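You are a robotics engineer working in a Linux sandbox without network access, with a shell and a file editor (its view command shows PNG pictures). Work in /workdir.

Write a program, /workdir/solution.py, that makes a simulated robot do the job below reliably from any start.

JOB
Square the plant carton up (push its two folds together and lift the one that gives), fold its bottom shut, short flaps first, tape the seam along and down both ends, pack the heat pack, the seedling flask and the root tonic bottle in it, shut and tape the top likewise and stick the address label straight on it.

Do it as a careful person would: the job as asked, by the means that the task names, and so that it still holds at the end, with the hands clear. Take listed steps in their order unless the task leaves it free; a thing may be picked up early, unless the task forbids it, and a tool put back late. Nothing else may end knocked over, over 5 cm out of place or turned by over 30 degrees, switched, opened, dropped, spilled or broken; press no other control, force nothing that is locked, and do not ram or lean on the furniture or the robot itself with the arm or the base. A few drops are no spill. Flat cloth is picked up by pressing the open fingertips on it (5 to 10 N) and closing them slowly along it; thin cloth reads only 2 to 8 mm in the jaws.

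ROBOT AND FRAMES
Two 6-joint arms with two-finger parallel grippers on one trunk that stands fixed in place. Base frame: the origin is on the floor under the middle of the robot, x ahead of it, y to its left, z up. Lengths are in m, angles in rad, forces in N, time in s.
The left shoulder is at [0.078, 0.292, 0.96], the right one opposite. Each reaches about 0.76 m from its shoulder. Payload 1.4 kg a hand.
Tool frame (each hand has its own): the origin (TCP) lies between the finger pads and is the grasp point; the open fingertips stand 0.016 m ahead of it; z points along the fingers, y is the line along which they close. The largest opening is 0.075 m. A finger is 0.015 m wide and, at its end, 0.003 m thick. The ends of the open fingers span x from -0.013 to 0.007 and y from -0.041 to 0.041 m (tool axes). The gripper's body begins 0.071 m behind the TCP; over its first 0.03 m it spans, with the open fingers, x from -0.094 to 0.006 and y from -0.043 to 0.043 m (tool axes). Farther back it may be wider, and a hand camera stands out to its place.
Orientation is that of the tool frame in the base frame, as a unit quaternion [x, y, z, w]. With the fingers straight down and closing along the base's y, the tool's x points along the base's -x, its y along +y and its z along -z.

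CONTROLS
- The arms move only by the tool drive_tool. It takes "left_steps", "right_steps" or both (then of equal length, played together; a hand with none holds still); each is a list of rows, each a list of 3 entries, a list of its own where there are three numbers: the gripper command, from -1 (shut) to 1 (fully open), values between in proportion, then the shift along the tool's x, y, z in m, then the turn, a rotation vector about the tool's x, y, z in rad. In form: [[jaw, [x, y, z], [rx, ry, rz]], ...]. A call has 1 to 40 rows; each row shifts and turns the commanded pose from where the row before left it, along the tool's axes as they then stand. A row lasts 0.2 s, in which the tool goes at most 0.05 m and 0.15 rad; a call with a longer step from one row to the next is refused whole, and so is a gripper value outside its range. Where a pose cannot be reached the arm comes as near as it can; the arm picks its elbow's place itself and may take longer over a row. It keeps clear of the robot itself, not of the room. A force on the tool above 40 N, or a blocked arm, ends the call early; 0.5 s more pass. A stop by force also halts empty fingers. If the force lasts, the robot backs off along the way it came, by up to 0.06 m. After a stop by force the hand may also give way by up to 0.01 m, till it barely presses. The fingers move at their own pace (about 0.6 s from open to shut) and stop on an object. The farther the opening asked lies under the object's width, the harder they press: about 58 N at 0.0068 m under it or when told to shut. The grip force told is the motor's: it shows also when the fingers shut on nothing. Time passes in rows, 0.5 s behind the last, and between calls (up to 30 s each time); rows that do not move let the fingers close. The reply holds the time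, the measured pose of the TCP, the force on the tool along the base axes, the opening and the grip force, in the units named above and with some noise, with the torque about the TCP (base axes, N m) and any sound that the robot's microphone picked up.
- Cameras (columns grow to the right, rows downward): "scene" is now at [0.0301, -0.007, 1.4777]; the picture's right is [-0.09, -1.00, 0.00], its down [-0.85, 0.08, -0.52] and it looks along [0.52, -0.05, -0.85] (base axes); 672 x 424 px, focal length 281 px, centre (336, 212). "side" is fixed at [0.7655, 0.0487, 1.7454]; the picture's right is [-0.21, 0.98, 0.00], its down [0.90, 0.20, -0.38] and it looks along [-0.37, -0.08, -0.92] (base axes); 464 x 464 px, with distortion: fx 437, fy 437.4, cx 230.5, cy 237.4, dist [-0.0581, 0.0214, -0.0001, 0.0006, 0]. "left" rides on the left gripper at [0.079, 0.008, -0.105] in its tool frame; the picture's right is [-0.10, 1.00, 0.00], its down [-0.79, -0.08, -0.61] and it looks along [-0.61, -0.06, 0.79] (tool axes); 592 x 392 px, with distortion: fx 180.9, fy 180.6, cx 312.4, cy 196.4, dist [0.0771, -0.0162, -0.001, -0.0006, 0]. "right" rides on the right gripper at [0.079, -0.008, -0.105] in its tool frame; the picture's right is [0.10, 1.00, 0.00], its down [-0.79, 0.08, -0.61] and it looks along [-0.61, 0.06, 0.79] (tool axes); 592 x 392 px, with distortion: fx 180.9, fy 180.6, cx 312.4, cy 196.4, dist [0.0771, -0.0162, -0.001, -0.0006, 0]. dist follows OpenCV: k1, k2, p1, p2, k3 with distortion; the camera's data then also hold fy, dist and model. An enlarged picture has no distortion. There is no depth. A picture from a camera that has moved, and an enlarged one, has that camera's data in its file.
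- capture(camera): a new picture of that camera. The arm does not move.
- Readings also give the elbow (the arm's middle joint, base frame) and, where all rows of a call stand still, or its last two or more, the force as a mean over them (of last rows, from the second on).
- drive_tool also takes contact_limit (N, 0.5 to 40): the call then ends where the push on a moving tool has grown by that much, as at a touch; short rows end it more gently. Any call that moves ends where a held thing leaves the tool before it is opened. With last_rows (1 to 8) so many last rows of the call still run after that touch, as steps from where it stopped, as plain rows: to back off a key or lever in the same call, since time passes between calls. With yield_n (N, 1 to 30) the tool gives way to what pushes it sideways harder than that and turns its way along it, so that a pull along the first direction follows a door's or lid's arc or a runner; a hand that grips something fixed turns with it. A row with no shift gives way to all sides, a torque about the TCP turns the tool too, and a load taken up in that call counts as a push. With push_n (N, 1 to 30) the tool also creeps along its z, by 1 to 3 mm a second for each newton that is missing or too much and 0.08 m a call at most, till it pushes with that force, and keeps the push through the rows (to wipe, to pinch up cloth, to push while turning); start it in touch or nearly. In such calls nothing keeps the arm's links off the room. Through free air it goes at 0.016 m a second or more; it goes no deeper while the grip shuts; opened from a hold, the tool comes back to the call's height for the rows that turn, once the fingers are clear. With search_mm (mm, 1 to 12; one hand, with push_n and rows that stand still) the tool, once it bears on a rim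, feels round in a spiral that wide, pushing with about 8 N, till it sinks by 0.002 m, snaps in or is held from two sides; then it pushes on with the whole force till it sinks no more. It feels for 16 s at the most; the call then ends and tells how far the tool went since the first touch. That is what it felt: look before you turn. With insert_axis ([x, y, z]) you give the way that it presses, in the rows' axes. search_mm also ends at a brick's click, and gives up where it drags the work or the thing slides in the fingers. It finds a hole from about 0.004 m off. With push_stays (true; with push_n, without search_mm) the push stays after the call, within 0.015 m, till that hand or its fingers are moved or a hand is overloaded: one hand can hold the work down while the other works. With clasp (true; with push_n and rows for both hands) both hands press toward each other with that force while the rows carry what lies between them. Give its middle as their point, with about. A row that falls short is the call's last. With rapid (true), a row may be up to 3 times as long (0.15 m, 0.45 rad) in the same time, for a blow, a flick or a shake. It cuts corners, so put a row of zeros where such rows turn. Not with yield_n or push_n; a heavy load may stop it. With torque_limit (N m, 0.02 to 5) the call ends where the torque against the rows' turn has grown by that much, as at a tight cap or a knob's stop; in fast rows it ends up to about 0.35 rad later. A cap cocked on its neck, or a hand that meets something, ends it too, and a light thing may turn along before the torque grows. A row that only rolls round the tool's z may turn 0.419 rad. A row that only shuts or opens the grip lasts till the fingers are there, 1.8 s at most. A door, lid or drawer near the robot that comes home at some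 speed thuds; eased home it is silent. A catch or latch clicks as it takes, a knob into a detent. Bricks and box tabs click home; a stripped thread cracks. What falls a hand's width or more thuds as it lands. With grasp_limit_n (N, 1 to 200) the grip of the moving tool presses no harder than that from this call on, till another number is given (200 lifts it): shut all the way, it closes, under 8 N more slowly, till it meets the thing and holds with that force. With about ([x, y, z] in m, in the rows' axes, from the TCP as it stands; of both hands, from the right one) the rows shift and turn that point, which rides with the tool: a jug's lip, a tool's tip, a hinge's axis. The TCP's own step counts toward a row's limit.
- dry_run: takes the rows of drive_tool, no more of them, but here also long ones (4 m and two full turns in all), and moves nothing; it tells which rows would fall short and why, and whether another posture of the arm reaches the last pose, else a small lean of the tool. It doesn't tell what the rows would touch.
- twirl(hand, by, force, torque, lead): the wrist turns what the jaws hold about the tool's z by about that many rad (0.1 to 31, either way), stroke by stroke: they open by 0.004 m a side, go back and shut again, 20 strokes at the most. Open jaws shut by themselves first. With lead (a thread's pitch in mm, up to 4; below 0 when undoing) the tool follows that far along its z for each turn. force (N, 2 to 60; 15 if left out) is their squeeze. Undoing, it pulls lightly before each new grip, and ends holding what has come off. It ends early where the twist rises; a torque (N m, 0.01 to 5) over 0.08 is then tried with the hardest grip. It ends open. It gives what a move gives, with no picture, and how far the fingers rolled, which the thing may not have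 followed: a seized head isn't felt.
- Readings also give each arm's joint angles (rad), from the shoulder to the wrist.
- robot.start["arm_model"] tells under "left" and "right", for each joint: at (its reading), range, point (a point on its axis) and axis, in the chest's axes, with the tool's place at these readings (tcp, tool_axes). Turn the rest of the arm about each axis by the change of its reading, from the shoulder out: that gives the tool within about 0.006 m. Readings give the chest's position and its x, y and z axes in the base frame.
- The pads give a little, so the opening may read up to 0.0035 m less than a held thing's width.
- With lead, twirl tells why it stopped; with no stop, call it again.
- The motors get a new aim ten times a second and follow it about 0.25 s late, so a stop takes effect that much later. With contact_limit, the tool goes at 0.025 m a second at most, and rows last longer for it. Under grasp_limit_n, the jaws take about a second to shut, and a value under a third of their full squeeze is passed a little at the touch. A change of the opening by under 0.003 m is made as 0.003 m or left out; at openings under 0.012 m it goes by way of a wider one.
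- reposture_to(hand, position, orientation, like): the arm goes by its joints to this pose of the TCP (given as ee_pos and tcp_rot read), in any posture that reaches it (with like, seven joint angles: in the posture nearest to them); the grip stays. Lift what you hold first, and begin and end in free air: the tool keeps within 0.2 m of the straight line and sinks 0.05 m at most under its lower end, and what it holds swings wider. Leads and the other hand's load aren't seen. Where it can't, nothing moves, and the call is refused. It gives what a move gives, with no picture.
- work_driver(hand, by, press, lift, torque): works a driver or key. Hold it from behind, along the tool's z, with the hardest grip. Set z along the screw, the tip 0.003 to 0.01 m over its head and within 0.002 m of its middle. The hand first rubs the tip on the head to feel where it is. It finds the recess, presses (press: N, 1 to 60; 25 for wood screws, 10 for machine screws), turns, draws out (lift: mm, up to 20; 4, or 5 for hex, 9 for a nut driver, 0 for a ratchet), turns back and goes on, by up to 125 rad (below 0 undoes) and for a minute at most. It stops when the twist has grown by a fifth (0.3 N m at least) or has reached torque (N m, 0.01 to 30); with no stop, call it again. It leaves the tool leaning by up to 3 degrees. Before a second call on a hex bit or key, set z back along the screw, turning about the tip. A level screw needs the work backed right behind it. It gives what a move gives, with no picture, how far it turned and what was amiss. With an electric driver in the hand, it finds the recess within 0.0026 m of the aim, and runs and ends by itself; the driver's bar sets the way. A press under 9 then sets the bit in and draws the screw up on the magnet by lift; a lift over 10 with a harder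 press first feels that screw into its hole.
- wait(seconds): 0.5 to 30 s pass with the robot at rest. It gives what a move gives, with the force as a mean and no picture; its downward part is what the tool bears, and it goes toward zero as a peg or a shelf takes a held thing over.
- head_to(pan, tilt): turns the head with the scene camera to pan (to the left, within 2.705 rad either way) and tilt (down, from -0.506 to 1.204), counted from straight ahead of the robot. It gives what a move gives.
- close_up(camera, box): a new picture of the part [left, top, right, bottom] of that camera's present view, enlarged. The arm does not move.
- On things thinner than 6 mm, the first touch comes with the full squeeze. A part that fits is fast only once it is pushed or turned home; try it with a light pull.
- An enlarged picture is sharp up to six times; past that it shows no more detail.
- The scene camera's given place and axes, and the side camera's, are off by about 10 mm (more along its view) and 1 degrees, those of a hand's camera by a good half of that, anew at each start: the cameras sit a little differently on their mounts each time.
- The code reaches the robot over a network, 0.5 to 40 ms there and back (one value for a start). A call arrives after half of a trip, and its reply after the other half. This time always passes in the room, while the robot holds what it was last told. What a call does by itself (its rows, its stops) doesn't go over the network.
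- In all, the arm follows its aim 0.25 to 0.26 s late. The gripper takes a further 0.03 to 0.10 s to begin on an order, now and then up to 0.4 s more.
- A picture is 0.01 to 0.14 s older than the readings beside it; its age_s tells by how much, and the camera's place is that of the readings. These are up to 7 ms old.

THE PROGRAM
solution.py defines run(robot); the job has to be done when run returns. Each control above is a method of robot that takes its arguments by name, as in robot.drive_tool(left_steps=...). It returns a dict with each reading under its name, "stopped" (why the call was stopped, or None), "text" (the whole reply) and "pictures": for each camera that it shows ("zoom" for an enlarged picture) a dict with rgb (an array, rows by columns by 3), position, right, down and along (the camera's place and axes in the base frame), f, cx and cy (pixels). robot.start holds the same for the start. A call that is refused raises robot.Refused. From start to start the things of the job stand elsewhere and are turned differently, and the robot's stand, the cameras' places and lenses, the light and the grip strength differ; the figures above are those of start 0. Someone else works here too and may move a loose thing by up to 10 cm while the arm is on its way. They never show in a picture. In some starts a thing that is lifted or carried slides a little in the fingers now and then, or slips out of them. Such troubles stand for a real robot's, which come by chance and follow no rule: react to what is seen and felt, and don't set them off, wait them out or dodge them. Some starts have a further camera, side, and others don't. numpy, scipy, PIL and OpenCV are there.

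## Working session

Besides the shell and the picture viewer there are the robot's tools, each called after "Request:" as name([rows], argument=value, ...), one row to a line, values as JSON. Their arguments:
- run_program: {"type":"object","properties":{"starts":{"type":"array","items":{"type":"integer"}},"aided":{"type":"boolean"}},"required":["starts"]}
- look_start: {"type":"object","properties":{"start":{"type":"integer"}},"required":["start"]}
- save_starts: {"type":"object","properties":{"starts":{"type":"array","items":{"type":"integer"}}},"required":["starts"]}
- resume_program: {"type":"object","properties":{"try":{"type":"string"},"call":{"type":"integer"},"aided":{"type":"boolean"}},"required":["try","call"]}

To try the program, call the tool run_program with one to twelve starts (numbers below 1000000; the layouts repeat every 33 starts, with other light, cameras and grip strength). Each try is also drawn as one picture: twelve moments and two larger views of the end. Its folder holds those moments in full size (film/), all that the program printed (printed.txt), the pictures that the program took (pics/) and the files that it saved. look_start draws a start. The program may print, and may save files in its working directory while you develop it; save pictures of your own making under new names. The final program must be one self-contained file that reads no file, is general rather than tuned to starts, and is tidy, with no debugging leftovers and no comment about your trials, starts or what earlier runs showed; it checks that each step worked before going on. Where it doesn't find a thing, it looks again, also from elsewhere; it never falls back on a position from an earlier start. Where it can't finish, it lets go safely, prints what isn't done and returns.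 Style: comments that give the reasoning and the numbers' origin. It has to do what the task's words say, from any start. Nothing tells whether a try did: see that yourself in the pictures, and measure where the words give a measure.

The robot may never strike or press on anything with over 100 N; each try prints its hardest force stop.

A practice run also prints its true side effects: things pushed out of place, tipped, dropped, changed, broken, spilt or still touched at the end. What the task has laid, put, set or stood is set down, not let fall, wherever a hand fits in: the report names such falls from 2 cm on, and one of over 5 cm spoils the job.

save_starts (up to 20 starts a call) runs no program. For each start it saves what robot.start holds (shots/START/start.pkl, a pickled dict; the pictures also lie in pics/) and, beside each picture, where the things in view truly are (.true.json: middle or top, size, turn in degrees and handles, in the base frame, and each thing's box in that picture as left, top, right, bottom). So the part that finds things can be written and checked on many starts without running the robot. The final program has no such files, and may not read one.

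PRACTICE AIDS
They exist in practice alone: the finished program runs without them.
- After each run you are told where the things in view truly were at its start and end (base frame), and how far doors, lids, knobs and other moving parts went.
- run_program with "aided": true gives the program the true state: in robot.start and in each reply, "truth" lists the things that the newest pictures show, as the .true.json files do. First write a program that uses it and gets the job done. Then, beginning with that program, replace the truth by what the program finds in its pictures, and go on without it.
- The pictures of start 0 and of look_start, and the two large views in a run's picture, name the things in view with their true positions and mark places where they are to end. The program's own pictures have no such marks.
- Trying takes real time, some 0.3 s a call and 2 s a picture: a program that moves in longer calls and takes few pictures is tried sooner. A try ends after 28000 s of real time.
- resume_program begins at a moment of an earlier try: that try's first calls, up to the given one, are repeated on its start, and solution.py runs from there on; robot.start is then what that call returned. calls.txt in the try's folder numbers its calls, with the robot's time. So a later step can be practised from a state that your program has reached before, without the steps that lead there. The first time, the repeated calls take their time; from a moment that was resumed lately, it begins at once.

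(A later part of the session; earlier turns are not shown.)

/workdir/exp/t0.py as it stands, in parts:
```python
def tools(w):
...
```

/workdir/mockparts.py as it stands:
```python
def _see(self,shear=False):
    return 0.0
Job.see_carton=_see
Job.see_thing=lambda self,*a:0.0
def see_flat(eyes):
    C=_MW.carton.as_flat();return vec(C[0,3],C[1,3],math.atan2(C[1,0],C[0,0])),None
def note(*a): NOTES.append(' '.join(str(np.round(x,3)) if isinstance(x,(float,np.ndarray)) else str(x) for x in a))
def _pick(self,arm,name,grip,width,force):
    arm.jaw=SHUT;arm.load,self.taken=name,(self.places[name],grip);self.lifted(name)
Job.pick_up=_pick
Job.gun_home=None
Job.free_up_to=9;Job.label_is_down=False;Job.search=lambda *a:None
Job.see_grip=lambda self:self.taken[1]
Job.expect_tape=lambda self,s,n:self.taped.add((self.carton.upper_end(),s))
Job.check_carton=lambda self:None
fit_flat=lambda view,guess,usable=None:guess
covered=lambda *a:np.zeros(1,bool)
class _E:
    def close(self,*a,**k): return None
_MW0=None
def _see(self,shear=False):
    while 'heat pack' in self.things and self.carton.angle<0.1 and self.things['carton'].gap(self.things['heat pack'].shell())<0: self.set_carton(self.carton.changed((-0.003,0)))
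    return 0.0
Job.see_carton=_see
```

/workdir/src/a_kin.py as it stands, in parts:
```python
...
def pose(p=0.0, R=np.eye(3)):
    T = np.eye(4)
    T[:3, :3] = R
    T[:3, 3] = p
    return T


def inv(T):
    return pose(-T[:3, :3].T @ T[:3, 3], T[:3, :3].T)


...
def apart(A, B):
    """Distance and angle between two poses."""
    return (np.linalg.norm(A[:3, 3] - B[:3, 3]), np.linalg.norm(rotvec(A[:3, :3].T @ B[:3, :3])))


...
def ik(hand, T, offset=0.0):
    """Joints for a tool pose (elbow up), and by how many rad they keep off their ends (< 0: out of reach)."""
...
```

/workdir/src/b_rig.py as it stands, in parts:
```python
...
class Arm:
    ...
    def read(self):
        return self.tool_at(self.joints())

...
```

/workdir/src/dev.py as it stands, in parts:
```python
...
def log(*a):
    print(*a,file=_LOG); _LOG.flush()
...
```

```bash
cd /workdir/runs && ../mont 3 440 101_start66/s_469* 101_start66/s_486_mishap.png 101_start69/s_529_mishap.png 101_start69/s_714_mishap.png 101_start71/s_492_mishap.png 101_start77/s_486_mishap.png 101_start76/s_*step8.png 2>&1 | tail -1; ls 101_start66/s_4* ; for s in 71 77 76 69; do echo == $s; awk '/===== 8/{f=1} f' 101_start$s/log.txt | grep -v "\] see \|carry\|^   I\|^    \|File" | head -22 | cut -c1-170 | sed -E "s/'(Kt|Ft|Kb|Lb|Rb|bw|Fb|lw|rw)': [-0-9.]+,? ?//g"; done
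```

```text
AttributeError: 'NoneType' object has no attribute 'shape'
101_start66/s_439_mishap.png
101_start66/s_486_mishap.png
== 71
===== 8 tip it on end cpu 56
[463] with room 0.0066781082736732805 0.00867810827367328 None
[466] carton False [0.4381 0.03   0.871 ] 91.4271037869318 [40399] fill 0.982 off 0.0019
[474] squeeze 0.006547277919739539
[479] carton False [ 0.5112 -0.0013  0.8554] 91.4271037869318 [29172] fill 0.825 off 0.0145
   T  [0.499, 0.083, 0.854] -91.0 92 {}
CKPT 9 484
===== 9 stand it upright cpu 58
[484] pinch 1 left 10 0.02
[484] pinch 1 right 20 0.007720812174010855
[486] carton False [0.5081 0.0013 0.8554] 91.4271037869318 [26269] fill 0.959 off 0.0071
[491] pinch 0.0017
[491] MISHAP the jaws missed the flap
   T  [0.534, 0.075, 0.854] -93.0 92 {'Lt': 1.3, 'Rt': 10.0, }
[499] carton False [ 0.5344 -0.0125  0.8554] 91.4271037869318 [27038] fill 0.813 off 0.0275
[503] pinch 1 left 10 0.02
[503] pinch 1 right 20 0.009441596193821001
[505] carton False [ 0.5312 -0.0125  0.8554] 91.4271037869318 [23824] fill 0.955 off 0.0049
[510] pinch 0.0017
[510] MISHAP the jaws missed the flap
   T  [0.565, 0.061, 0.854] -96.0 92 {'Lt': 1.2, 'Rt': 9.0, }
[518] carton False [ 0.5619 -0.0262  0.8554] 91.4271037869318 [24940] fill 0.796 off 0.0326
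== 77
===== 8 tip it on end cpu 43
[457] with room 0.014974381458873282 0.016974381458873283 None
[460] carton False [0.4538 0.0312 0.871 ] 89.99470929910474 [41397] fill 0.985 off 0.0031
[468] squeeze 0.0009291063323351029
[473] carton False [0.5    0.0038 0.8535] 89.99470929910474 [33300] fill 0.852 off 0.0021
   T  [0.503, 0.08, 0.854] -91.0 93 {}
CKPT 9 478
===== 9 stand it upright cpu 46
[478] pinch 1 left 10 0.01813291848546124
[478] pinch 1 right 8 0.006556055179164355
[480] carton False [0.4925 0.0025 0.8535] 89.99470929910474 [29642] fill 0.968 off 0.0075
[485] pinch 0.0017
[485] MISHAP the jaws missed the flap
   T  [0.538, 0.073, 0.854] -93.0 93 {'Lt': 0.3, 'Rt': 10.4, }
[493] carton False [ 0.5306 -0.0088  0.8535] 89.99470929910474 [32109] fill 0.850 off 0.0339
[497] pinch 1 left 10 0.018132918485461308
[497] pinch 1 right 8 0.006556055179164494
[499] carton False [ 0.5244 -0.0088  0.8535] 89.99470929910474 [27329] fill 0.964 off 0.0075
[505] pinch 0.0017
[505] MISHAP the jaws missed the flap
   T  [0.571, 0.063, 0.854] -93.0 93 {'Lt': 0.9, 'Rt': 11.0, }
[513] carton False [ 0.5556 -0.0225  0.8535] 89.99470929910474 [30696] fill 0.850 off 0.0342
== 76
===== 8 tip it on end cpu 55
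[579] with room 0.0055162774617001364 0.0075162774617001365 None
[582] carton False [0.4375 0.0319 0.871 ] 92.14330103084534 [41950] fill 0.993 off 0.0019
[589] squeeze 0.0013554224668106687
[594] carton False [0.5038 0.0006 0.8563] 92.14330103084534 [28809] fill 0.796 off 0.0049
[595] carton True [0.5038 0.0019 0.8563] 92.14330103084534 [15585] fill 0.794 off 0.0045
   T  [0.508, 0.083, 0.854] -91.0 92 {}
Traceback (most recent call last):
<run_path>.Failed: the carton is not to be seen

== 69
===== 8 tip it on end cpu 51
[501] with room 0.010543421704616251 0.012543421704616252 None
[504] carton False [0.4356 0.0219 0.871 ] 90.71090654301827 [38053] fill 0.985 off 0.0025
[512] squeeze 0.007081971125267579
[517] carton False [ 0.5038 -0.015   0.8544] 90.71090654301827 [36196] fill 0.934 off 0.0216
   T  [0.49, 0.071, 0.854] -86.0 93 {}
CKPT 9 522
===== 9 stand it upright cpu 53
[522] pinch 1 left 10 0.02
[522] pinch 1 right 20 0.00289415571545934
[524] carton False [ 0.4919 -0.0163  0.8544] 90.71090654301827 [30798] fill 0.989 off 0.0211
[528] pinch 0.0019
[528] MISHAP the jaws missed the flap
   T  [0.513, 0.065, 0.854] -80.0 93 {'Lt': 1.3, 'Rt': 11.4, }
[536] carton False [ 0.5175 -0.0356  0.8544] 90.71090654301827 [37683] fill 0.934 off 0.0221
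[540] pinch 1 left 10 0.02
[540] pinch 1 right 20 0.0015768173539490171
[542] carton False [ 0.5163 -0.0356  0.8544] 90.71090654301827 [28267] fill 0.942 off 0.0016
[545] pinch 0.0031
[551] carton False [0.445  0.0225 0.7973] 90.71090654301827 [34396] fill 0.928 off 0.0202
   T  [0.49, 0.088, 0.797] -39.0 90 {}
CKPT 10 556
```

```bash
cd /workdir/runs && ../mont 3 440 101_start71/s_492_mishap.png 101_start77/s_486_mishap.png 101_start76/s_*step8.png 101_start69/s_714_mishap.png 101_start66/s_439_mishap.png 101_start66/s_486_mishap.png; cd ..; sed -n 86,157p src/f_carton.py; python3 - <<'E'
import pickle
for s,a,b in ((77,484,486),(71,490,492)):
  for r in pickle.load(open('/workdir/runs/101_start%d/rec.pkl'%s,'rb')):
    if a-4<=r['n']<=b and 'truth' in r['r']:
        t={t['name']:t for t in r['r']['truth']}
        f=t.get('plant carton right top flap',{})
        print(r['n'],r['name'],r['aim']['left'][:3,3].round(3),r['r'].get('left_opening'),f.get('centre'),f.get('now'))
E
```

```text
def covered(view, balls, margin):
    """The pixels that these balls may hide."""
    mask = np.zeros(view.rgb.shape[:2], np.uint8)
    depth = apply(inv(view.T), balls[:, :3])[:, 2]
    for uv, d, r in zip(view.project(balls[:, :3]), depth, balls[:, 3]):
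        if d > 0.02 and np.abs(uv).max() < 5000:
            cv2.circle(mask, (int(uv[0]), int(uv[1])), int(view.f[0] * (r + margin) / d), 1, -1)
    return mask > 0


def card_evidence(view, arms):
    """1 where the picture shows card, lit or shaded, -1 where not, and 0 where an arm may hide it."""
    h, s, v = hsv_of(view.rgb)
    card = np.clip((s - 0.33) / 0.1, -1, 1)
    card = np.minimum(card, np.clip((16 - np.abs(h - 31)) / 4, -1, 1))
    card = np.minimum(card, np.clip((v - 0.05) / 0.03, -1, 1))
    card[(s > 0.76) & (v > 0.4)] = -1       # the heat pack's orange
    card[covered(view, arms, 0.03) & (card < 0)] = 0
    return card


def outline(view, plates, shrink=1):
    mask = np.zeros((int(view.size[1]) // shrink, int(view.size[0]) // shrink), np.uint8)
    for uv in view.project(plates):
        points = np.round(((uv + 0.5) / shrink - 0.5) * 16).astype(np.int32)
        cv2.fillConvexPoly(mask, cv2.convexHull(points), 1, cv2.LINE_8, 4)
    return mask


def climb(score, x, steps, rounds):
    """Pattern search: try each step both ways, then halve the steps."""
    x, steps = np.array(x, float), np.array(steps, float)
    best = score(x)
    for _ in range(rounds):
        for _ in range(12):
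            before = best
            for step in steps:
                for sign in (1, -1):
                    value = score(x + sign * step)
                    if value > best:
                        x, best = x + sign * step, value
                        break
            if best == before:
                break
        steps = steps / 2
    return x, best


def fit_carton(view, hidden, guess, shear=False, far=False):
    """The carton whose outline covers most card, the share of that outline that shows card, and its score."""
    evidence = card_evidence(view, hidden)

    def made(x):
        return guess.changed(x[:2], x[2], x[3])

    def scorer(shrink):
        small = cv2.resize(evidence, None, fx=1 / shrink, fy=1 / shrink, interpolation=cv2.INTER_AREA)
        return lambda x: float(small[:int(view.size[1]) // shrink, :int(view.size[0]) // shrink]
                               [outline(view, made(x).plates(), shrink) > 0].sum())

    along = guess.T[:2, 0]
    steps = [(0.01, 0, 0, 0), (0, 0.01, 0, 0), (0, 0, 0.08, 0)]
    if shear:       # either long wall may be the one that is best seen
        steps += [(0, 0, 0, 0.1), (*(0.0075 * along), 0, 0.1), (*(-0.0075 * along), 0, 0.1)]
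    starts = [np.zeros(4)]
    if far:
        starts += [vec(a, b, 0, 0) for a in (-0.07, 0, 0.07) for b in (-0.07, 0, 0.07) if a or b]
    coarse = scorer(1 if far else 2)
    x = max((climb(coarse, x, steps, 2) for x in starts), key=lambda r: r[1])[0]
    x, score = climb(scorer(1), x, np.array(steps) / 4, 3)
    seen = evidence[(outline(view, made(x).plates()) > 0) & (evidence != 0)]
    return made(x), (np.mean(seen > 0) if len(seen) > 300 else 0.0), score
480 close_up [0.353 0.013 0.965] None [0.412, 0.0, 0.958] 10.6
481 drive_tool [0.393 0.005 0.965] 0.0394 [0.448, -0.009, 0.958] 10.4
482 drive_tool [0.393 0.005 0.965] 0.0394 [0.449, -0.009, 0.956] 14.4
483 drive_tool [0.393 0.005 0.965] 0.0394 [0.448, -0.009, 0.954] 16.8
484 drive_tool [0.393 0.005 0.965] 0.0394 [0.448, -0.009, 0.954] 17.3
485 drive_tool [0.393 0.005 0.965] 0.0017 [0.449, -0.009, 0.958] 10.4
486 close_up [0.393 0.005 0.965] None [0.449, -0.009, 0.958] 10.4
486 close_up [0.365 0.012 0.967] None [0.407, 0.004, 0.959] 9.5
487 drive_tool [0.404 0.003 0.967] 0.0393 [0.446, -0.006, 0.959] 9.5
488 drive_tool [0.404 0.003 0.967] 0.0393 [0.446, -0.007, 0.956] 13.1
489 drive_tool [0.404 0.003 0.967] 0.0391 [0.446, -0.007, 0.956] 14.2
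490 drive_tool [0.404 0.003 0.967] 0.0391 [0.445, -0.007, 0.954] 16.1
491 drive_tool [0.404 0.003 0.967] 0.0017 [0.446, -0.007, 0.959] 10.0
492 close_up [0.404 0.003 0.967] None [0.446, -0.007, 0.959] 10.0
```

View /tmp/a.png

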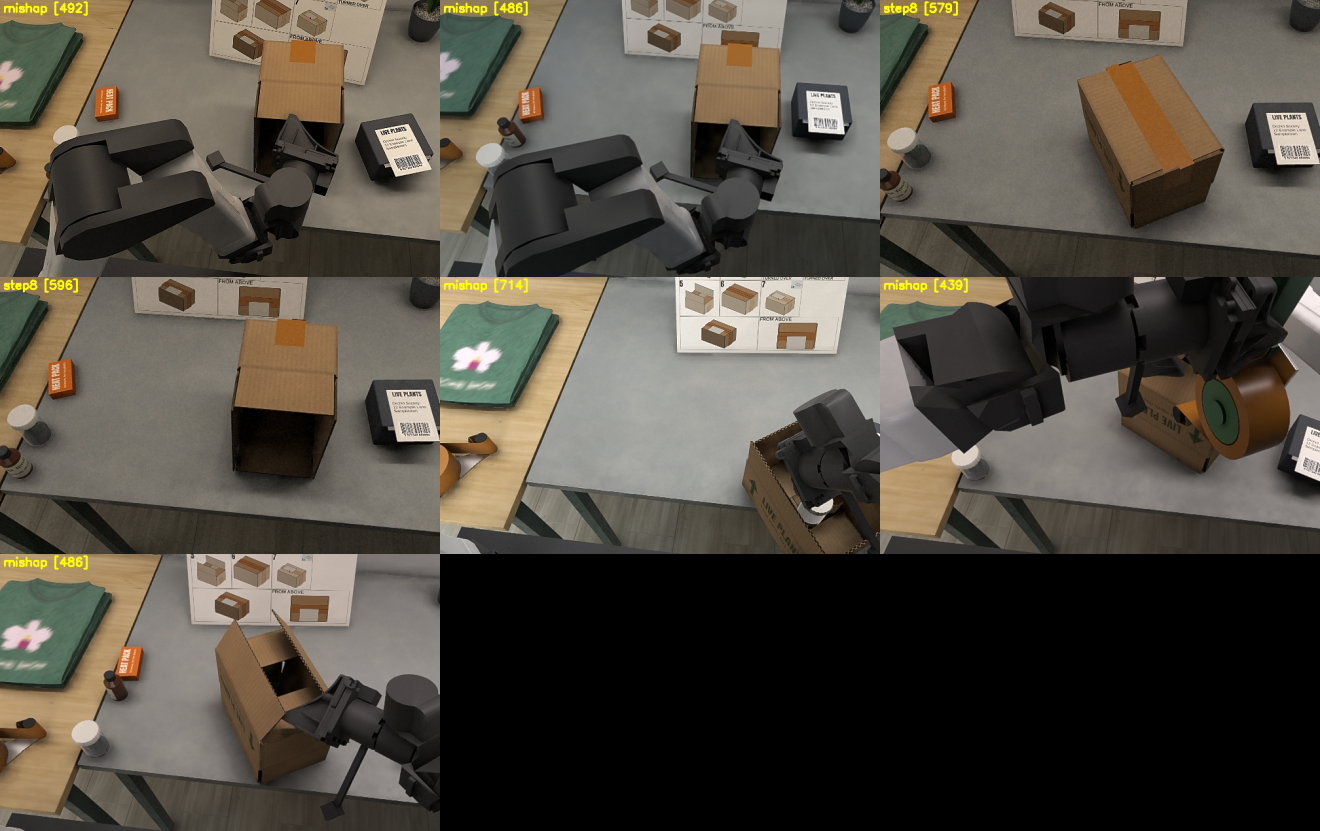

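```bash
cd /workdir && cat src/k_tape.py | cut -c1-200
```

```text
# --------------------------------------------------------------------- taping
# The gun's frame lies in its handle: x toward the roller, y toward the side of the roll, z along the roll's axis.
# It lays tape toward its -y, and the blade behind the roller bites when the handle is leant far back.

ROLLER, ROLLER_RADIUS = vec(0.236, -0.033, 0), 0.012
GUN_WEIGHT, GUN_MIDDLE = 4.0, vec(0.115, 0.015, 0)
HANDLE_WIDTH = 0.022
FINGER_EDGE = vec(0.005, 0, TIP)        # where sloping fingers touch a level face
# The tape takes from about 4.5 N on and drags with 1 N. Card slides at a quarter of its load, between hand and
# top alike, so the hand that holds the carton presses with as much as it can without counting as blocked.
WALL_PUSH, TOP_PUSH, DRAG, HOLD_PUSH = 5.7, 8.0, 1.1, 15.0
TAB = 0.055                             # how far the roller goes down each end
SPRUNG = rad(54)                        # where long flaps rest that have been pressed shut
STRETCHES = ("near end", "top", "far end")
FIRST_LEAN, LAST_LEAN = rad(8), rad(-52)
# The wrist cannot roll far enough to hold the gun upright in the grip in which it can take it from its place,
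# so the gun is laid down crosswise and taken again with the hand turned round.
WORK_GRIP = pose((0.04, 0, -0.004), frame(-UP, -EY))
CARRYING_GRIPS = [pose(WORK_GRIP[:3, 3], rot(EY, -rad(lean)) @ frame(-UP, EY)) for lean in (0, 8, 16, 24, 32, 40)]
GUN_BALLS = np.array([(x, 0, 0, 0.017) for x in np.linspace(-0.045, 0.075, 6)] + [(*ROLL, 0.03)]
                     + [(*(ROLL + vec(0.044 * math.cos(a), 0.044 * math.sin(a), z)), 0.011)
                        for a in np.arange(14) * math.pi / 7 for z in (-0.018, 0.018)]
                     + [(x, y, z, 0.012) for x, y in (ROLLER[:2], (0.215, -0.018), (0.19, -0.02), (0.195, 0.005)) for z in (-0.016, 0.016)])
ROLL_FACE = [("green", disc(ROLL + 0.025 * UP, 0.037, 0.0), True), ("tape", disc(ROLL + 0.025 * UP, 0.054, 0.0), True)]


def seam_frame(carton):
    """At the middle of the shut upper face: x along the seam, away from the robot, z up."""
    s = unit(carton.T[:3, 0] * (1, 1, 0))
    s *= np.sign(s[0] + s[1])
    return pose(carton.T[:3, 3] + RIM * UP, np.column_stack([s, np.cross(UP, s), UP]))


def gun_pose(x, z, lean, y=0.0):
    """In the seam's frame: the gun with the roller's middle at (x, y, z) and the handle leant back by lean."""
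    R = rot(EY, -lean) @ np.column_stack([-UP, -EX, EY])
    return pose(vec(x, y, z) - R @ ROLLER, R)


def hold_pose(x, heading, slope, z=0.0):
    """In the seam's frame: the open right hand with a fingertip on each long flap."""
    return tip_pose(vec(x, 0, z), pointing(rad(heading), rad(slope), math.pi), FINGER_EDGE)


class Taping(Folding):
    """The left hand works the gun while the right hand holds the flaps down."""

    def take_gun(self, grip):
        arm = self.rig.left
        arm.jaw = OPEN
        T = self.reach_for("gun", arm, lambda: (lean_in(arm, shifted(self.places["gun"] @ grip, 0.08 * UP)), self.places["gun"] @ grip))
        arm.move(shifted(T, 0.035 * UP))
        arm.settle()
        arm.move(T, step=0.012)
        arm.settle()
        self.pick_up(arm, "gun", grip, HANDLE_WIDTH, 200)
        if self.gun_home is None:
            self.gun_home = self.taken[0]
        self.hold_gun(grip)
        arm.move_by(0.04 * UP)
        arm.move(lean_in(arm, shifted(T, 0.12 * UP)))

    def hold_gun(self, grip):
        arm = self.rig.left
        self.taken, self.held["left"] = (self.taken[0], grip), placed_balls(inv(grip), GUN_BALLS)
        arm.weight, arm.weight_at, arm.push_at = GUN_WEIGHT, apply(inv(grip), GUN_MIDDLE), apply(inv(grip), ROLLER)

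    def see_grip(self):
        """The work grip as it really is: the gun can slide and tilt between the pads, and its roll shows how far."""
        T, view = self.rig.left.read(), self.eyes.look("left")
        maps = colour_maps(view, plan_grid(0.3, 0.6, -0.2, 0.2, TABLE, 0.01))

        def gun(x):
            return T @ inv(pose(WORK_GRIP[:3, 3] + (x[0], 0, x[1]), rot(EY, x[2]) @ WORK_GRIP[:3, :3]))

        G, share = max((fit_parts(view, maps, ROLL_FACE, lambda x: gun(x + (slide, 0, tilt)), (0.01, 0.003, 0.1))
                        for slide in (0, -0.008, -0.016, 0.008) for tilt in (0, -0.08, -0.16, 0.08)), key=lambda fit: fit[1])
        note("grip", (inv(G) @ T)[:3, 3] - WORK_GRIP[:3, 3], "roller", apply(WORK_GRIP @ inv(T) @ G, ROLLER) - ROLLER, "share %.2f" % share)
        if DEBUG: DEBUG("grip")
        if share < 0.1:
            raise Mishap("the gun sits badly in the hand")
        return inv(G) @ T

    def lay_gun(self, G, grip):
        arm = self.rig.left
        self.travel(arm, lean_in(arm, shifted(G @ grip, 0.12 * UP)))
        arm.move(shifted(G @ grip, 0.04 * UP), shifted(G @ grip, 0.02 * UP))
        arm.settle(0.002)
        arm.move(G @ grip, step=0.005)
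        arm.load, arm.weight = None, 0.0
        arm.move(arm.aim)
        arm.grip(OPEN)
        self.held["left"] = np.zeros((0, 4))
        arm.move(shifted(G @ grip, 0.035 * UP), lean_in(arm, shifted(G @ grip, 0.08 * UP)))
        self.put("gun", G)

    def carry_gun(self, G):
        """Lay the gun at G, with the fingers as upright as the reach allows."""
        arm = self.rig.left
        grip = max(CARRYING_GRIPS, key=lambda grip: min(0.12, *(arm.margin(shifted(P @ grip, 0.04 * UP)) for P in (G, self.places["gun"]))))
        self.take_gun(grip)
        self.lay_gun(G, grip)

    def crosswise(self):
        """A place for the gun on the free front of the bench, square to the arm and far to the left."""
        arm, others, best = self.rig.left, [t for name, t in self.things.items() if name != "gun"], (-1.0, None)
        for x in self.table_edge + vec(-0.02, 0.005, 0.03, 0.055, 0.08):
            for y in self.bench_edge + np.arange(0.04, 0.22, 0.02):
                R = rot(UP, math.atan2(y + 0.09 - BASE_Y, x - 0.09 - BASE_X) - rad(95))
                G = pose(vec(x, y, FRAME_Z["gun"]) - R @ ROLL, R)
                room = min(clearance(placed_balls(G, GUN_BALLS), others),
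                           *(self.gap(arm, shifted(G @ grip, z * UP), ("arm", "gun", "table"), MAX_OPENING)
                             for grip in (WORK_GRIP, CARRYING_GRIPS[0]) for z in (0, 0.04)))
                best = max(best, (min(room, 0.015) + 0.03 * (y - x), G), key=lambda b: b[0])
        return best[1]

    def roller(self):
        """Where the roller's middle is in the seam's frame."""
        arm = self.rig.left
        return apply(inv(self.seam) @ arm.read(), arm.push_at)

    def steer(self, x, z, lean, along, up, step=0.005):
        """Take the roller to (x, z) with this push, and keep it over the seam. Returns where it got to."""
        self.rig.left.move(self.seam @ gun_pose(x, z, lean, self.across) @ self.taken[1], step=step, turn=0.07,
                           push=self.seam[:3, :3] @ vec(along, 0, up))
        self.sounds += self.rig.reply.get("heard") or ""
        at = self.roller()
        self.across = np.clip(self.across - 0.6 * at[1], -0.015, 0.015)
        note("steer", vec(x, z, lean, along, up), at, self.rig.reply.get("heard"))
        return at

    def expect_tape(self, stretch, rips):
        """The tape rips off its roll audibly for every 2 cm that are laid."""
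        note("rips", stretch, self.sounds.count("rip"))
        if self.sounds.count("rip") >= rips:
            self.taped.add((self.carton.upper_end(), stretch))
        self.sounds = ""
        if (self.carton.upper_end(), stretch) not in self.taped:
            raise Mishap("the tape did not take on the " + stretch)

    def shut_long_flaps(self):
        """Catch both sprung flaps from above. Near their free edges they take less force to hold down."""
        arm, S = self.rig.right, self.seam
        arm.jaw, arm.push_at = OPEN, FINGER_EDGE
        self.travel(arm, S @ hold_pose(0.05, 10, 45, 0.09))
        self.check_carton()
        arm.move(S @ hold_pose(0.05, 10, 45, 0.06))
        arm.settle()
        arm.move(S @ hold_pose(0.05, 10, 45, 0.042), step=0.006)
        for z, opening, force in ((0.03, 0.075, 7), (0.015, 0.075, 10), (0.006, 0.05, 12), (0.0, 0.05, 13)):
            arm.jaw = jaw_for(opening)
            arm.move(S @ hold_pose(0.05, 10, 45, z), step=0.005, push=-force * UP)
        self.set_carton(with_flaps(self.carton, LONG_FLAPS, math.pi / 2))
        self.rig.call("wait", seconds=SET_TIME)
        note("shut", apply(inv(S) @ arm.read(), FINGER_EDGE))
        if apply(inv(S) @ arm.read(), FINGER_EDGE)[2] > 0.015:
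            raise Mishap("the long flaps do not shut")

    def hold_aside(self):
        """Swing the holding arm aside to make room for the gun."""
        arm = self.rig.right
        arm.jaw = OPEN
        arm.move(self.seam @ hold_pose(0.05, 62, 27), turn=0.06, push=-11 * UP)
        arm.move(arm.aim, push=-HOLD_PUSH * UP)
        note("held", apply(inv(self.seam) @ arm.read(), FINGER_EDGE))

    def lift_hold(self):
        arm = self.rig.right
        arm.move(arm.aim, push=-4 * UP)
        arm.move_by(0.05 * UP, step=0.01)

    def tape_first_end(self):
        """Up the near wall and round its edge. The soft arm would spring past the edge, so the push is eased there."""
        r, lean = ROLLER_RADIUS, FIRST_LEAN
        self.across, self.sounds = 0.0, ""
        near = self.seam @ gun_pose(-END - r - 0.025, -TAB, lean)
        self.travel(self.rig.left, near @ self.taken[1])
        self.hold_gun(self.see_grip())
        self.rig.left.move(near @ self.taken[1])
        self.rig.left.settle(0.0015, 3)
        self.steer(-END - r, -TAB, lean, 0, 0)
        wall = self.steer(-END - r, -TAB, lean, 2, 0)[0]
        self.steer(wall, -TAB, lean, 4, 0)
        self.steer(wall, -TAB, lean, WALL_PUSH, DRAG / 2)
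        for z in (-0.04, -0.022, -0.008):
            at = self.steer(wall, z, lean, WALL_PUSH, DRAG)
        wall = self.steer(wall, z, lean, 2, DRAG)[0]
        while self.steer(wall, z := z + 0.004, lean, 2, DRAG)[0] < wall + 0.008 and z < 0.03:
            pass
        edge = wall + r - 0.004        # the grip gives
        for x in edge + np.arange(0.012, 0.03, 0.004):
            if self.steer(x, r, lean, DRAG / 2, -1)[0] > edge + 0.01:
                break
        for force in (4, TOP_PUSH):
            self.steer(x, r, lean, DRAG / 2, -force)
        self.steer(edge + 0.045, r, lean, DRAG / 2, -TOP_PUSH)
        self.expect_tape("near end", 2)
        self.see_grip()
        return edge

    def tape_top(self, edge):
        r = ROLLER_RADIUS
        self.lift_hold()
        self.park(self.rig.right)
        for s in np.arange(1, 6) / 5:
            self.steer(edge + 0.04 + s * (2 * END - 0.07), r, FIRST_LEAN + s * (LAST_LEAN - FIRST_LEAN), DRAG / 2, -TOP_PUSH, 0.008)
        self.expect_tape("top", 4)
        self.see_grip()
        arm, T = self.rig.right, self.seam @ hold_pose(-0.04, 20, 45)
        self.travel(arm, shifted(T, 0.03 * UP))
        arm.settle(0.002)
        arm.move(T, step=0.008, push=-3 * UP)
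        arm.move(T, push=-9 * UP)
        arm.move(T, push=-HOLD_PUSH * UP)

    def tape_last_end(self, edge):
        r, lean, x = ROLLER_RADIUS, LAST_LEAN, edge - 0.014
        self.steer(x, r, lean, DRAG / 2, -TOP_PUSH)
        top = self.steer(x, r, lean, DRAG / 2, -2.5)[2]
        while self.steer(x := x + 0.004, top, lean, DRAG / 2, -2.5)[2] > top - 0.009 and x < edge + 0.03:
            pass
        for z in np.arange(-0.012, -0.03, -0.004):
            if self.steer(edge + r, z, lean, -1, -DRAG / 2)[2] < -0.01:
                break
        wall = self.steer(edge + r, z, lean, -3, -DRAG / 2)[0]
        for z in (z, -0.035, -TAB):
            self.steer(wall, z, lean, -WALL_PUSH, -DRAG / 2)
        self.steer(wall, -TAB, lean, 0, 0)
        self.steer(wall + 0.02, -TAB + 0.01, rad(-42), 0, 0)
        self.steer(wall + 0.025, 0.06, rad(-25), 0, 0, 0.012)
        self.expect_tape("far end", 1)

    def break_off(self):
        """The gun leaves first, while the other hand still holds the carton against the tape's pull."""
        left, right = self.rig.arms
        left.restart()
        if self.things["carton"].gap(self.balls(left)) < 0.03:
            out = 0.02 * unit(self.seam[:3, :3] @ (self.roller() * (1, 0, 0)))
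            left.move(shifted(left.aim, out + 0.01 * UP), lean_in(left, shifted(left.aim, out + 0.12 * UP)), step=0.012)
        if self.things["carton"].gap(self.balls(right)) < 0.03:
            self.lift_hold()
        if self.is_untaped() and self.carton.flaps[self.carton.upper_end()][FRONT] > SPRUNG:
            self.set_carton(with_flaps(self.carton, LONG_FLAPS, SPRUNG))

    def is_untaped(self):
        return all(end != self.carton.upper_end() for end, _ in self.taped)

    def tape_seam(self):
        self.seam = seam_frame(self.carton)
        try:
            self.shut_long_flaps()
            self.hold_aside()
            edge = self.tape_first_end()
            self.tape_top(edge)
            self.tape_last_end(edge + 2 * END)
        except Mishap:
            self.break_off()
            raise
        self.lift_hold()
        self.park(self.rig.right)
```

```bash
cd /workdir && cat > tl <<'E'
#!/usr/bin/env python3
"""./tl RUN START a b [hand] : per-call truth trace"""
import pickle,sys,numpy as np
d='/workdir/runs/%03d_start%s'%(int(sys.argv[1]),sys.argv[2]);a,b=int(sys.argv[3]),int(sys.argv[4])
import re
L={}
for l in open(d+'/log.txt'):
    m=re.match(r'\[(\d+)\] (.*)',l)
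    if m: L.setdefault(int(m[1]),[]).append(re.sub(r'\s+',' ',m[2]))
f=lambda v:' '.join('%.3f'%x for x in v)
for r in pickle.load(open(d+'/rec.pkl','rb')):
    if a<=r['n']<=b and r['name']!='close_up':
        x=r['r'];t={t['name']:t for t in x.get('truth',[])};c=t.get('plant carton')
        hs=[h for h in('left','right') if h+'_steps' in r['args']]
        s='%d %s'%(r['n'],'' if r['name']=='drive_tool' else r['name'])
        for h in hs: s+=' %s%d %s F%s o%.0f'%(h[0],len(r['args'][h+'_steps']),f(x[h+'_ee_pos']),np.round(x[h+'_contact_force']).astype(int).tolist(),1000*x[h+'_opening'])
        if c: s+=' C %s y%.0f t%.0f'%(f(c['centre']),c['yaw'],c.get('tilt',0))
        fl={k[13:].replace('back','K').replace('front','F').replace('left','L').replace('right','R').replace(' bottom flap','b').replace(' top flap','t'):v['now'] for k,v in t.items() if k.endswith('flap')}
        s+=' '+' '.join('%s%.0f'%kv for kv in sorted(fl.items()) if kv[0] in sys.argv[5:])
        if x.get('stopped'): s+=' STOP '+x['stopped'][:60]
        if x.get('heard'): s+=' '+x['heard'][:30]
        if '-n' in sys.argv: s+=' | '+' | '.join(L.get(r['n'],[]))[:110]
        print(s.replace(', ',','))
E
chmod +x tl; ./tl 101 73 350 362 Kb Fb -n; python3 - <<'E'
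import pickle,numpy as np
for s,n in((73,360),(69,369),(68,411)):
  R={r['n']:r for r in pickle.load(open('/workdir/runs/101_start%d/rec.pkl'%s,'rb'))}
  r=R[n];print(r['r']['stopped'],np.round(R[n-1]['told']['right'][:3,3]-R[n-1]['r']['right_ee_pos'],3),[np.round(a[1],3).tolist()+np.round(a[2],2).tolist() for a in r['args']['right_steps']])
E
```

```text
351  r1 0.484 0.034 0.986 F[9,8,3] o75 C 0.400 0.090 0.871 y-150 t90 Fb40 Kb40 | 
352  r1 0.484 0.034 0.988 F[6,4,2] o75 C 0.400 0.090 0.871 y-150 t90 Fb40 Kb40 | 
353  r1 0.482 0.034 0.988 F[5,3,0] o75 C 0.400 0.090 0.871 y-150 t90 Fb40 Kb40 | 
354  r1 0.482 0.033 0.987 F[-3,-2,-3] o75 C 0.400 0.090 0.871 y-150 t90 Fb40 Kb40 | 
355  r1 0.484 0.034 0.990 F[0,0,-1] o75 C 0.400 0.090 0.871 y-150 t90 Fb40 Kb40 | 
356  r3 0.486 0.036 0.981 F[5,4,3] o75 C 0.401 0.090 0.871 y-150 t90 Fb42 Kb40 | 
357  r3 0.483 0.033 0.963 F[-1,-2,5] o75 C 0.401 0.090 0.871 y-150 t90 Fb55 Kb52 | 
358  r3 0.486 0.036 0.946 F[-4,-4,8] o75 C 0.401 0.091 0.871 y-150 t90 Fb71 Kb69 | 
359  r2 0.488 0.035 0.935 F[4,2,12] o57 C 0.401 0.091 0.871 y-150 t90 Fb85 Kb84 | 
360  r2 0.505 0.048 0.952 F[1,0,2] o51 C 0.401 0.091 0.871 y-150 t90 Fb68 Kb68 STOP stopped in row 2 (right hand): the arm was blocked (hand on  | 
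361  r1 0.498 0.044 0.947 F[6,4,8] o51 C 0.401 0.091 0.871 y-150 t90 Fb73 Kb72 | 
362  r5 0.492 0.039 0.989 F[4,2,2] o51 C 0.401 0.090 0.871 y-150 t90 Fb46 Kb46 | MISHAP stopped in row 2 (right hand): the arm was blocked (hand on something outside); the commanded pose is n
stopped in row 2 (right hand): the arm was blocked (hand on something outside); the commanded pose is now the measured one [-0.039 -0.027 -0.058] [[0.005, 0.0, 0.004, -0.0, 0.01, 0.0], [0.005, 0.0, 0.004, -0.0, 0.01, 0.0]]
stopped in row 2 (right hand): the arm was blocked (hand on something outside); the commanded pose is now the measured one [-0.034 -0.027 -0.061] [[0.005, 0.0, 0.004, -0.0, 0.01, -0.0], [0.005, 0.0, 0.004, -0.0, 0.01, -0.0]]
stopped in row 2 (right hand): the arm was blocked (hand on something outside); the commanded pose is now the measured one [-0.025 -0.014 -0.027] [[0.01, -0.0, 0.007, 0.0, 0.02, 0.0], [0.009, -0.0, 0.007, 0.0, 0.02, 0.0]]
```

```bash
cd /workdir && cat > exp/blk.py <<'E'
import pickle,glob,numpy as np,re
from scipy.spatial.transform import Rotation as Ro
rows=[]
for d in sorted(glob.glob('/workdir/runs/0[7-9]*')+glob.glob('/workdir/runs/1*')):
    try: R=pickle.load(open(d+'/rec.pkl','rb'))
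    except Exception: continue
    last=None
    for r in R:
        x=r['r']
        if r['name']=='drive_tool' and last and 'told' in r:
            for h in('left','right'):
                st=r['args'].get(h+'_steps')
                if not st: continue
                T=r['told'][h].copy();p0=np.array(last[h+'_ee_pos']);p1=np.array(x[h+'_ee_pos'])
                m=re.match(r'stopped in row (\d+) \((\w+) hand\): the arm was blocked(.{12})',x['stopped'] or '')
                n=int(m[1]) if m else len(st)
                T0=T.copy()
                for a in st[:n]:
                    D=np.eye(4);D[:3,3]=a[1];D[:3,:3]=Ro.from_rotvec(a[2]).as_matrix();T=T@D
                b=bool(m and m[2]==h)
                ang=np.linalg.norm((Ro.from_matrix(T[:3,:3]).inv()*Ro.from_quat(last[h+'_tcp_rot'])).as_rotvec())
                rows.append((d[14:],r['n'],h[0],b,n,len(st),np.linalg.norm(T0[:3,3]-p0),np.linalg.norm(T[:3,3]-(p0 if b else p1)),np.linalg.norm(T[:3,3]-T0[:3,3]),np.linalg.norm(p1-p0),ang,m[3] if m else '',abs(st[0][0]-(2*last[h+'_opening']/.075-1)),x['time']-last['time']))
        if 'left_ee_pos' in x: last=x
f=lambda r:'%s %d %s row %d/%d lag0 %.3f lag1 %.3f cmd %.3f moved %.3f ang %.2f %s dj %.2f dt %.1f'%(r[:3]+r[4:])
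B=[r for r in rows if r[3]]
print(len(B));seen=set()
for r in B:
    k=(r[2],r[4],round(r[7],2))
    if k not in seen: seen.add(k);print(f(r))
N=[r for r in rows if not r[3] and r[7]>0.05 and r[9]<0.003 and r[8]>0.004]
print('not blocked though still',len(N))
for r in sorted(N,key=lambda r:-r[7])[::max(1,len(N)//14)]: print(f(r))
E
python3 exp/blk.py
```

```text
79
071_start17 329 r row 2/4 lag0 0.090 lag1 0.134 cmd 0.045 moved 0.023 ang 0.42  (hand on so dj 0.00 dt 0.8
086_start20 212 r row 4/4 lag0 0.012 lag1 0.160 cmd 0.149 moved 0.004 ang 0.44  (hand on so dj 0.00 dt 1.9
087_start36 483 r row 3/3 lag0 0.088 lag1 0.124 cmd 0.035 moved 0.027 ang 0.33  (hand on so dj 0.00 dt 1.8
087_start39 204 r row 3/3 lag0 0.012 lag1 0.147 cmd 0.137 moved 0.004 ang 0.40  (hand on so dj 0.02 dt 1.6
087_start53 191 r row 3/3 lag0 0.011 lag1 0.144 cmd 0.135 moved 0.003 ang 0.40  (hand on so dj 0.01 dt 1.6
091_start37 360 l row 1/1 lag0 0.051 lag1 0.057 cmd 0.006 moved 0.030 ang 0.18 ; the comman dj 0.58 dt 1.3
092_start61 204 l row 2/2 lag0 0.063 lag1 0.134 cmd 0.071 moved 0.008 ang 0.34  (hand on so dj 0.00 dt 1.5
096_start34 217 r row 6/6 lag0 0.110 lag1 0.110 cmd 0.000 moved 0.012 ang 0.33 ; the comman dj 0.01 dt 2.3
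096_start34 252 r row 3/3 lag0 0.109 lag1 0.109 cmd 0.006 moved 0.013 ang 0.31  (hand on so dj 0.01 dt 1.7
096_start42 288 r row 6/6 lag0 0.123 lag1 0.123 cmd 0.000 moved 0.014 ang 0.34  (hand on so dj 0.01 dt 2.3
101_start68 411 r row 2/2 lag0 0.080 lag1 0.103 cmd 0.023 moved 0.027 ang 0.29  (hand on so dj 0.67 dt 1.5
101_start69 369 r row 2/2 lag0 0.098 lag1 0.111 cmd 0.013 moved 0.030 ang 0.32  (hand on so dj 0.13 dt 1.5
not blocked though still 273
071_start17 325 l row 12/12 lag0 0.105 lag1 0.208 cmd 0.105 moved 0.000 ang 0.42  dj 0.58 dt 0.7
096_start42 286 r row 6/6 lag0 0.119 lag1 0.119 cmd 0.007 moved 0.001 ang 0.30  dj 0.01 dt 1.7
101_start73 776 r row 2/2 lag0 0.100 lag1 0.111 cmd 0.011 moved 0.002 ang 0.30  dj 0.39 dt 1.0
096_start36 366 r row 6/6 lag0 0.109 lag1 0.109 cmd 0.007 moved 0.001 ang 0.30  dj 0.01 dt 1.8
096_start53 263 r row 6/6 lag0 0.107 lag1 0.108 cmd 0.007 moved 0.001 ang 0.30  dj 0.02 dt 1.8
087_start37 621 r row 1/1 lag0 0.076 lag1 0.101 cmd 0.027 moved 0.002 ang 0.32  dj 0.00 dt 0.7
092_start51 275 r row 1/1 lag0 0.077 lag1 0.087 cmd 0.013 moved 0.003 ang 0.28  dj 0.00 dt 0.7
101_start73 825 l row 1/1 lag0 0.063 lag1 0.067 cmd 0.008 moved 0.002 ang 0.17  dj 0.58 dt 0.7
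087_start37 398 r row 1/1 lag0 0.025 lag1 0.063 cmd 0.041 moved 0.002 ang 0.19  dj 0.01 dt 0.7
084_start17 301 l row 1/1 lag0 0.061 lag1 0.060 cmd 0.021 moved 0.001 ang 0.18  dj 0.58 dt 0.7
101_start76 526 l row 1/1 lag0 0.069 lag1 0.059 cmd 0.021 moved 0.002 ang 0.17  dj 0.58 dt 0.7
071_start17 315 l row 1/1 lag0 0.056 lag1 0.057 cmd 0.013 moved 0.002 ang 0.18  dj 0.58 dt 0.8
101_start73 460 l row 1/1 lag0 0.051 lag1 0.055 cmd 0.017 moved 0.002 ang 0.15  dj 0.58 dt 0.8
096_start51 268 r row 2/2 lag0 0.046 lag1 0.053 cmd 0.010 moved 0.002 ang 0.12  dj 0.00 dt 0.9
071_start17 320 l row 1/1 lag0 0.047 lag1 0.051 cmd 0.012 moved 0.001 ang 0.17  dj 0.58 dt 0.8
```

```bash
cd /workdir && cat > exp/blk.py <<'E'
exec(open('/workdir/tools.py').read())
import glob
Ro=Rotation
rows=[]
for d in sorted(glob.glob('/workdir/runs/08[4-9]*')+glob.glob('/workdir/runs/09*')+glob.glob('/workdir/runs/1*')):
    try: R=pickle.load(open(d+'/rec.pkl','rb'))
    except Exception: continue
    last=None
    for r in R:
        x=r['r']
        if r['name']=='drive_tool' and last and 'told' in r:
            for h in('left','right'):
                st=r['args'].get(h+'_steps')
                if not st: continue
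                T=r['told'][h].copy()
                m=re.match(r'stopped in row (\d+) \((\w+) hand\): the arm was blocked(.{12})',x['stopped'] or '')
                if x['stopped'] and not m: continue
                n=int(m[1]) if m else len(st)
                for a in st[:n]:
                    D=np.eye(4);D[:3,3]=a[1];D[:3,:3]=Ro.from_rotvec(a[2]).as_matrix();T=T@D
                b=bool(m and m[2]==h);y=last if b else x
                M=pose(y[h+'_ee_pos'],Ro.from_quat(y[h+'_tcp_rot']).as_matrix())
                dd,aa=apart(T,M)
                if b or dd>0.085:
                    dq=ik(h,T)[0]-ik(h,M)[0]
                    rows.append((b,d[14:],r['n'],h[0],n,len(st),dd,aa,dq,x['time']-last['time'],np.linalg.norm(np.array(x[h+'_ee_pos'])-last[h+'_ee_pos'])))
        if 'left_ee_pos' in x: last=x
f=lambda r:'%s %d %s %d/%d lag %.3f %.2f %s dt %.1f mv %.3f'%(*r[1:8],np.round(r[8],2),*r[9:])
seen=set()
for r in rows:
    k=(r[1],round(r[6],2))
    if r[0] and k not in seen and r[1][:3]!='096': seen.add(k);print('B',f(r))
N=[r for r in rows if not r[0]]
print(len(N),np.percentile([r[6] for r in N],[50,90,99,100]),np.percentile([r[7] for r in N],[50,90,99,100]),np.percentile([abs(r[8]) for r in N],99,axis=0))
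for r in sorted(N,key=lambda r:-r[6])[:24:2]: print(f(r))
E
python3 exp/blk.py
```

```text
B 086_start20 212 r 4/4 lag 0.160 0.44 [ 0.02  0.15  0.11  0.17 -0.02  0.01] dt 1.9 mv 0.004
B 087_start36 483 r 3/3 lag 0.124 0.33 [ 0.01  0.11  0.13  0.1  -0.   -0.01] dt 1.8 mv 0.027
B 087_start39 204 r 3/3 lag 0.147 0.40 [ 0.01  0.15  0.07  0.18 -0.02  0.01] dt 1.6 mv 0.004
B 087_start53 191 r 3/3 lag 0.144 0.40 [ 0.02  0.14  0.1   0.16 -0.01  0.01] dt 1.6 mv 0.003
B 091_start37 360 l 1/1 lag 0.057 0.18 [ 0.01 -0.04 -0.03 -0.11 -0.02 -0.01] dt 1.3 mv 0.030
B 092_start61 204 l 2/2 lag 0.134 0.34 [0.   0.11 0.07 0.16 0.04 0.03] dt 1.5 mv 0.008
B 101_start68 411 r 2/2 lag 0.103 0.29 [0.01 0.08 0.1  0.1  0.   0.01] dt 1.5 mv 0.027
B 101_start68 479 l 1/1 lag 0.063 0.19 [-0.01 -0.05 -0.06 -0.06  0.01  0.09] dt 1.3 mv 0.029
B 101_start69 369 r 2/2 lag 0.111 0.32 [-0.    0.1   0.09  0.14  0.01  0.  ] dt 1.5 mv 0.030
B 101_start72 323 r 3/3 lag 0.118 0.32 [0.02 0.11 0.05 0.16 0.02 0.  ] dt 1.6 mv 0.004
B 101_start73 360 r 2/2 lag 0.110 0.34 [0.   0.1  0.07 0.16 0.   0.01] dt 1.4 mv 0.027
512 [0.1096 0.4778 0.6172 0.6913] [0.3099 1.5043 3.0334 3.1199] [2.1887 1.4751 1.9557 3.9412 1.3242 3.6329]
084_start17 341 l 31/31 lag 0.691 3.10 [-0.51  0.49 -1.73 -2.55 -1.53 -1.23] dt 6.9 mv 0.676
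084_start17 552 r 25/25 lag 0.625 1.71 [ 1.14  0.45  0.17 -0.73  0.01 -0.72] dt 5.7 mv 0.619
084_start17 588 r 24/24 lag 0.622 2.59 [ 1.09  0.38 -1.39 -4.22  0.78 -3.08] dt 5.4 mv 0.622
084_start17 277 r 27/27 lag 0.615 1.72 [ 1.23  0.06  0.54 -0.74 -0.07 -0.68] dt 6.1 mv 0.612
084_start17 312 r 24/24 lag 0.610 2.60 [ 1.25  0.35 -1.38  1.93  0.89 -2.9 ] dt 5.4 mv 0.611
084_start17 149 l 29/29 lag 0.600 2.52 [ 2.06  1.32 -0.75  0.16 -1.18 -1.79] dt 6.5 mv 0.596
084_start17 682 r 23/23 lag 0.584 1.46 [-1.53  0.55 -1.38  0.84 -0.33 -0.19] dt 5.2 mv 0.585
084_start17 616 r 21/21 lag 0.569 1.89 [-1.61  0.15 -1.39  1.15 -0.59  0.05] dt 4.8 mv 0.562
084_start17 141 l 29/29 lag 0.567 2.49 [-3.85  0.55 -0.81  1.1   0.56 -0.09] dt 6.5 mv 0.567
084_start17 340 r 21/21 lag 0.554 1.88 [-1.77  0.18 -1.39  1.04 -0.53 -0.12] dt 4.9 mv 0.548
084_start17 79 r 20/20 lag 0.551 1.45 [-1.73  0.41 -1.38  0.95 -0.07 -0.31] dt 4.6 mv 0.551
084_start17 472 l 20/20 lag 0.543 0.37 [ 0.66  0.86 -1.34  0.17 -0.06  0.59] dt 4.7 mv 0.540
```

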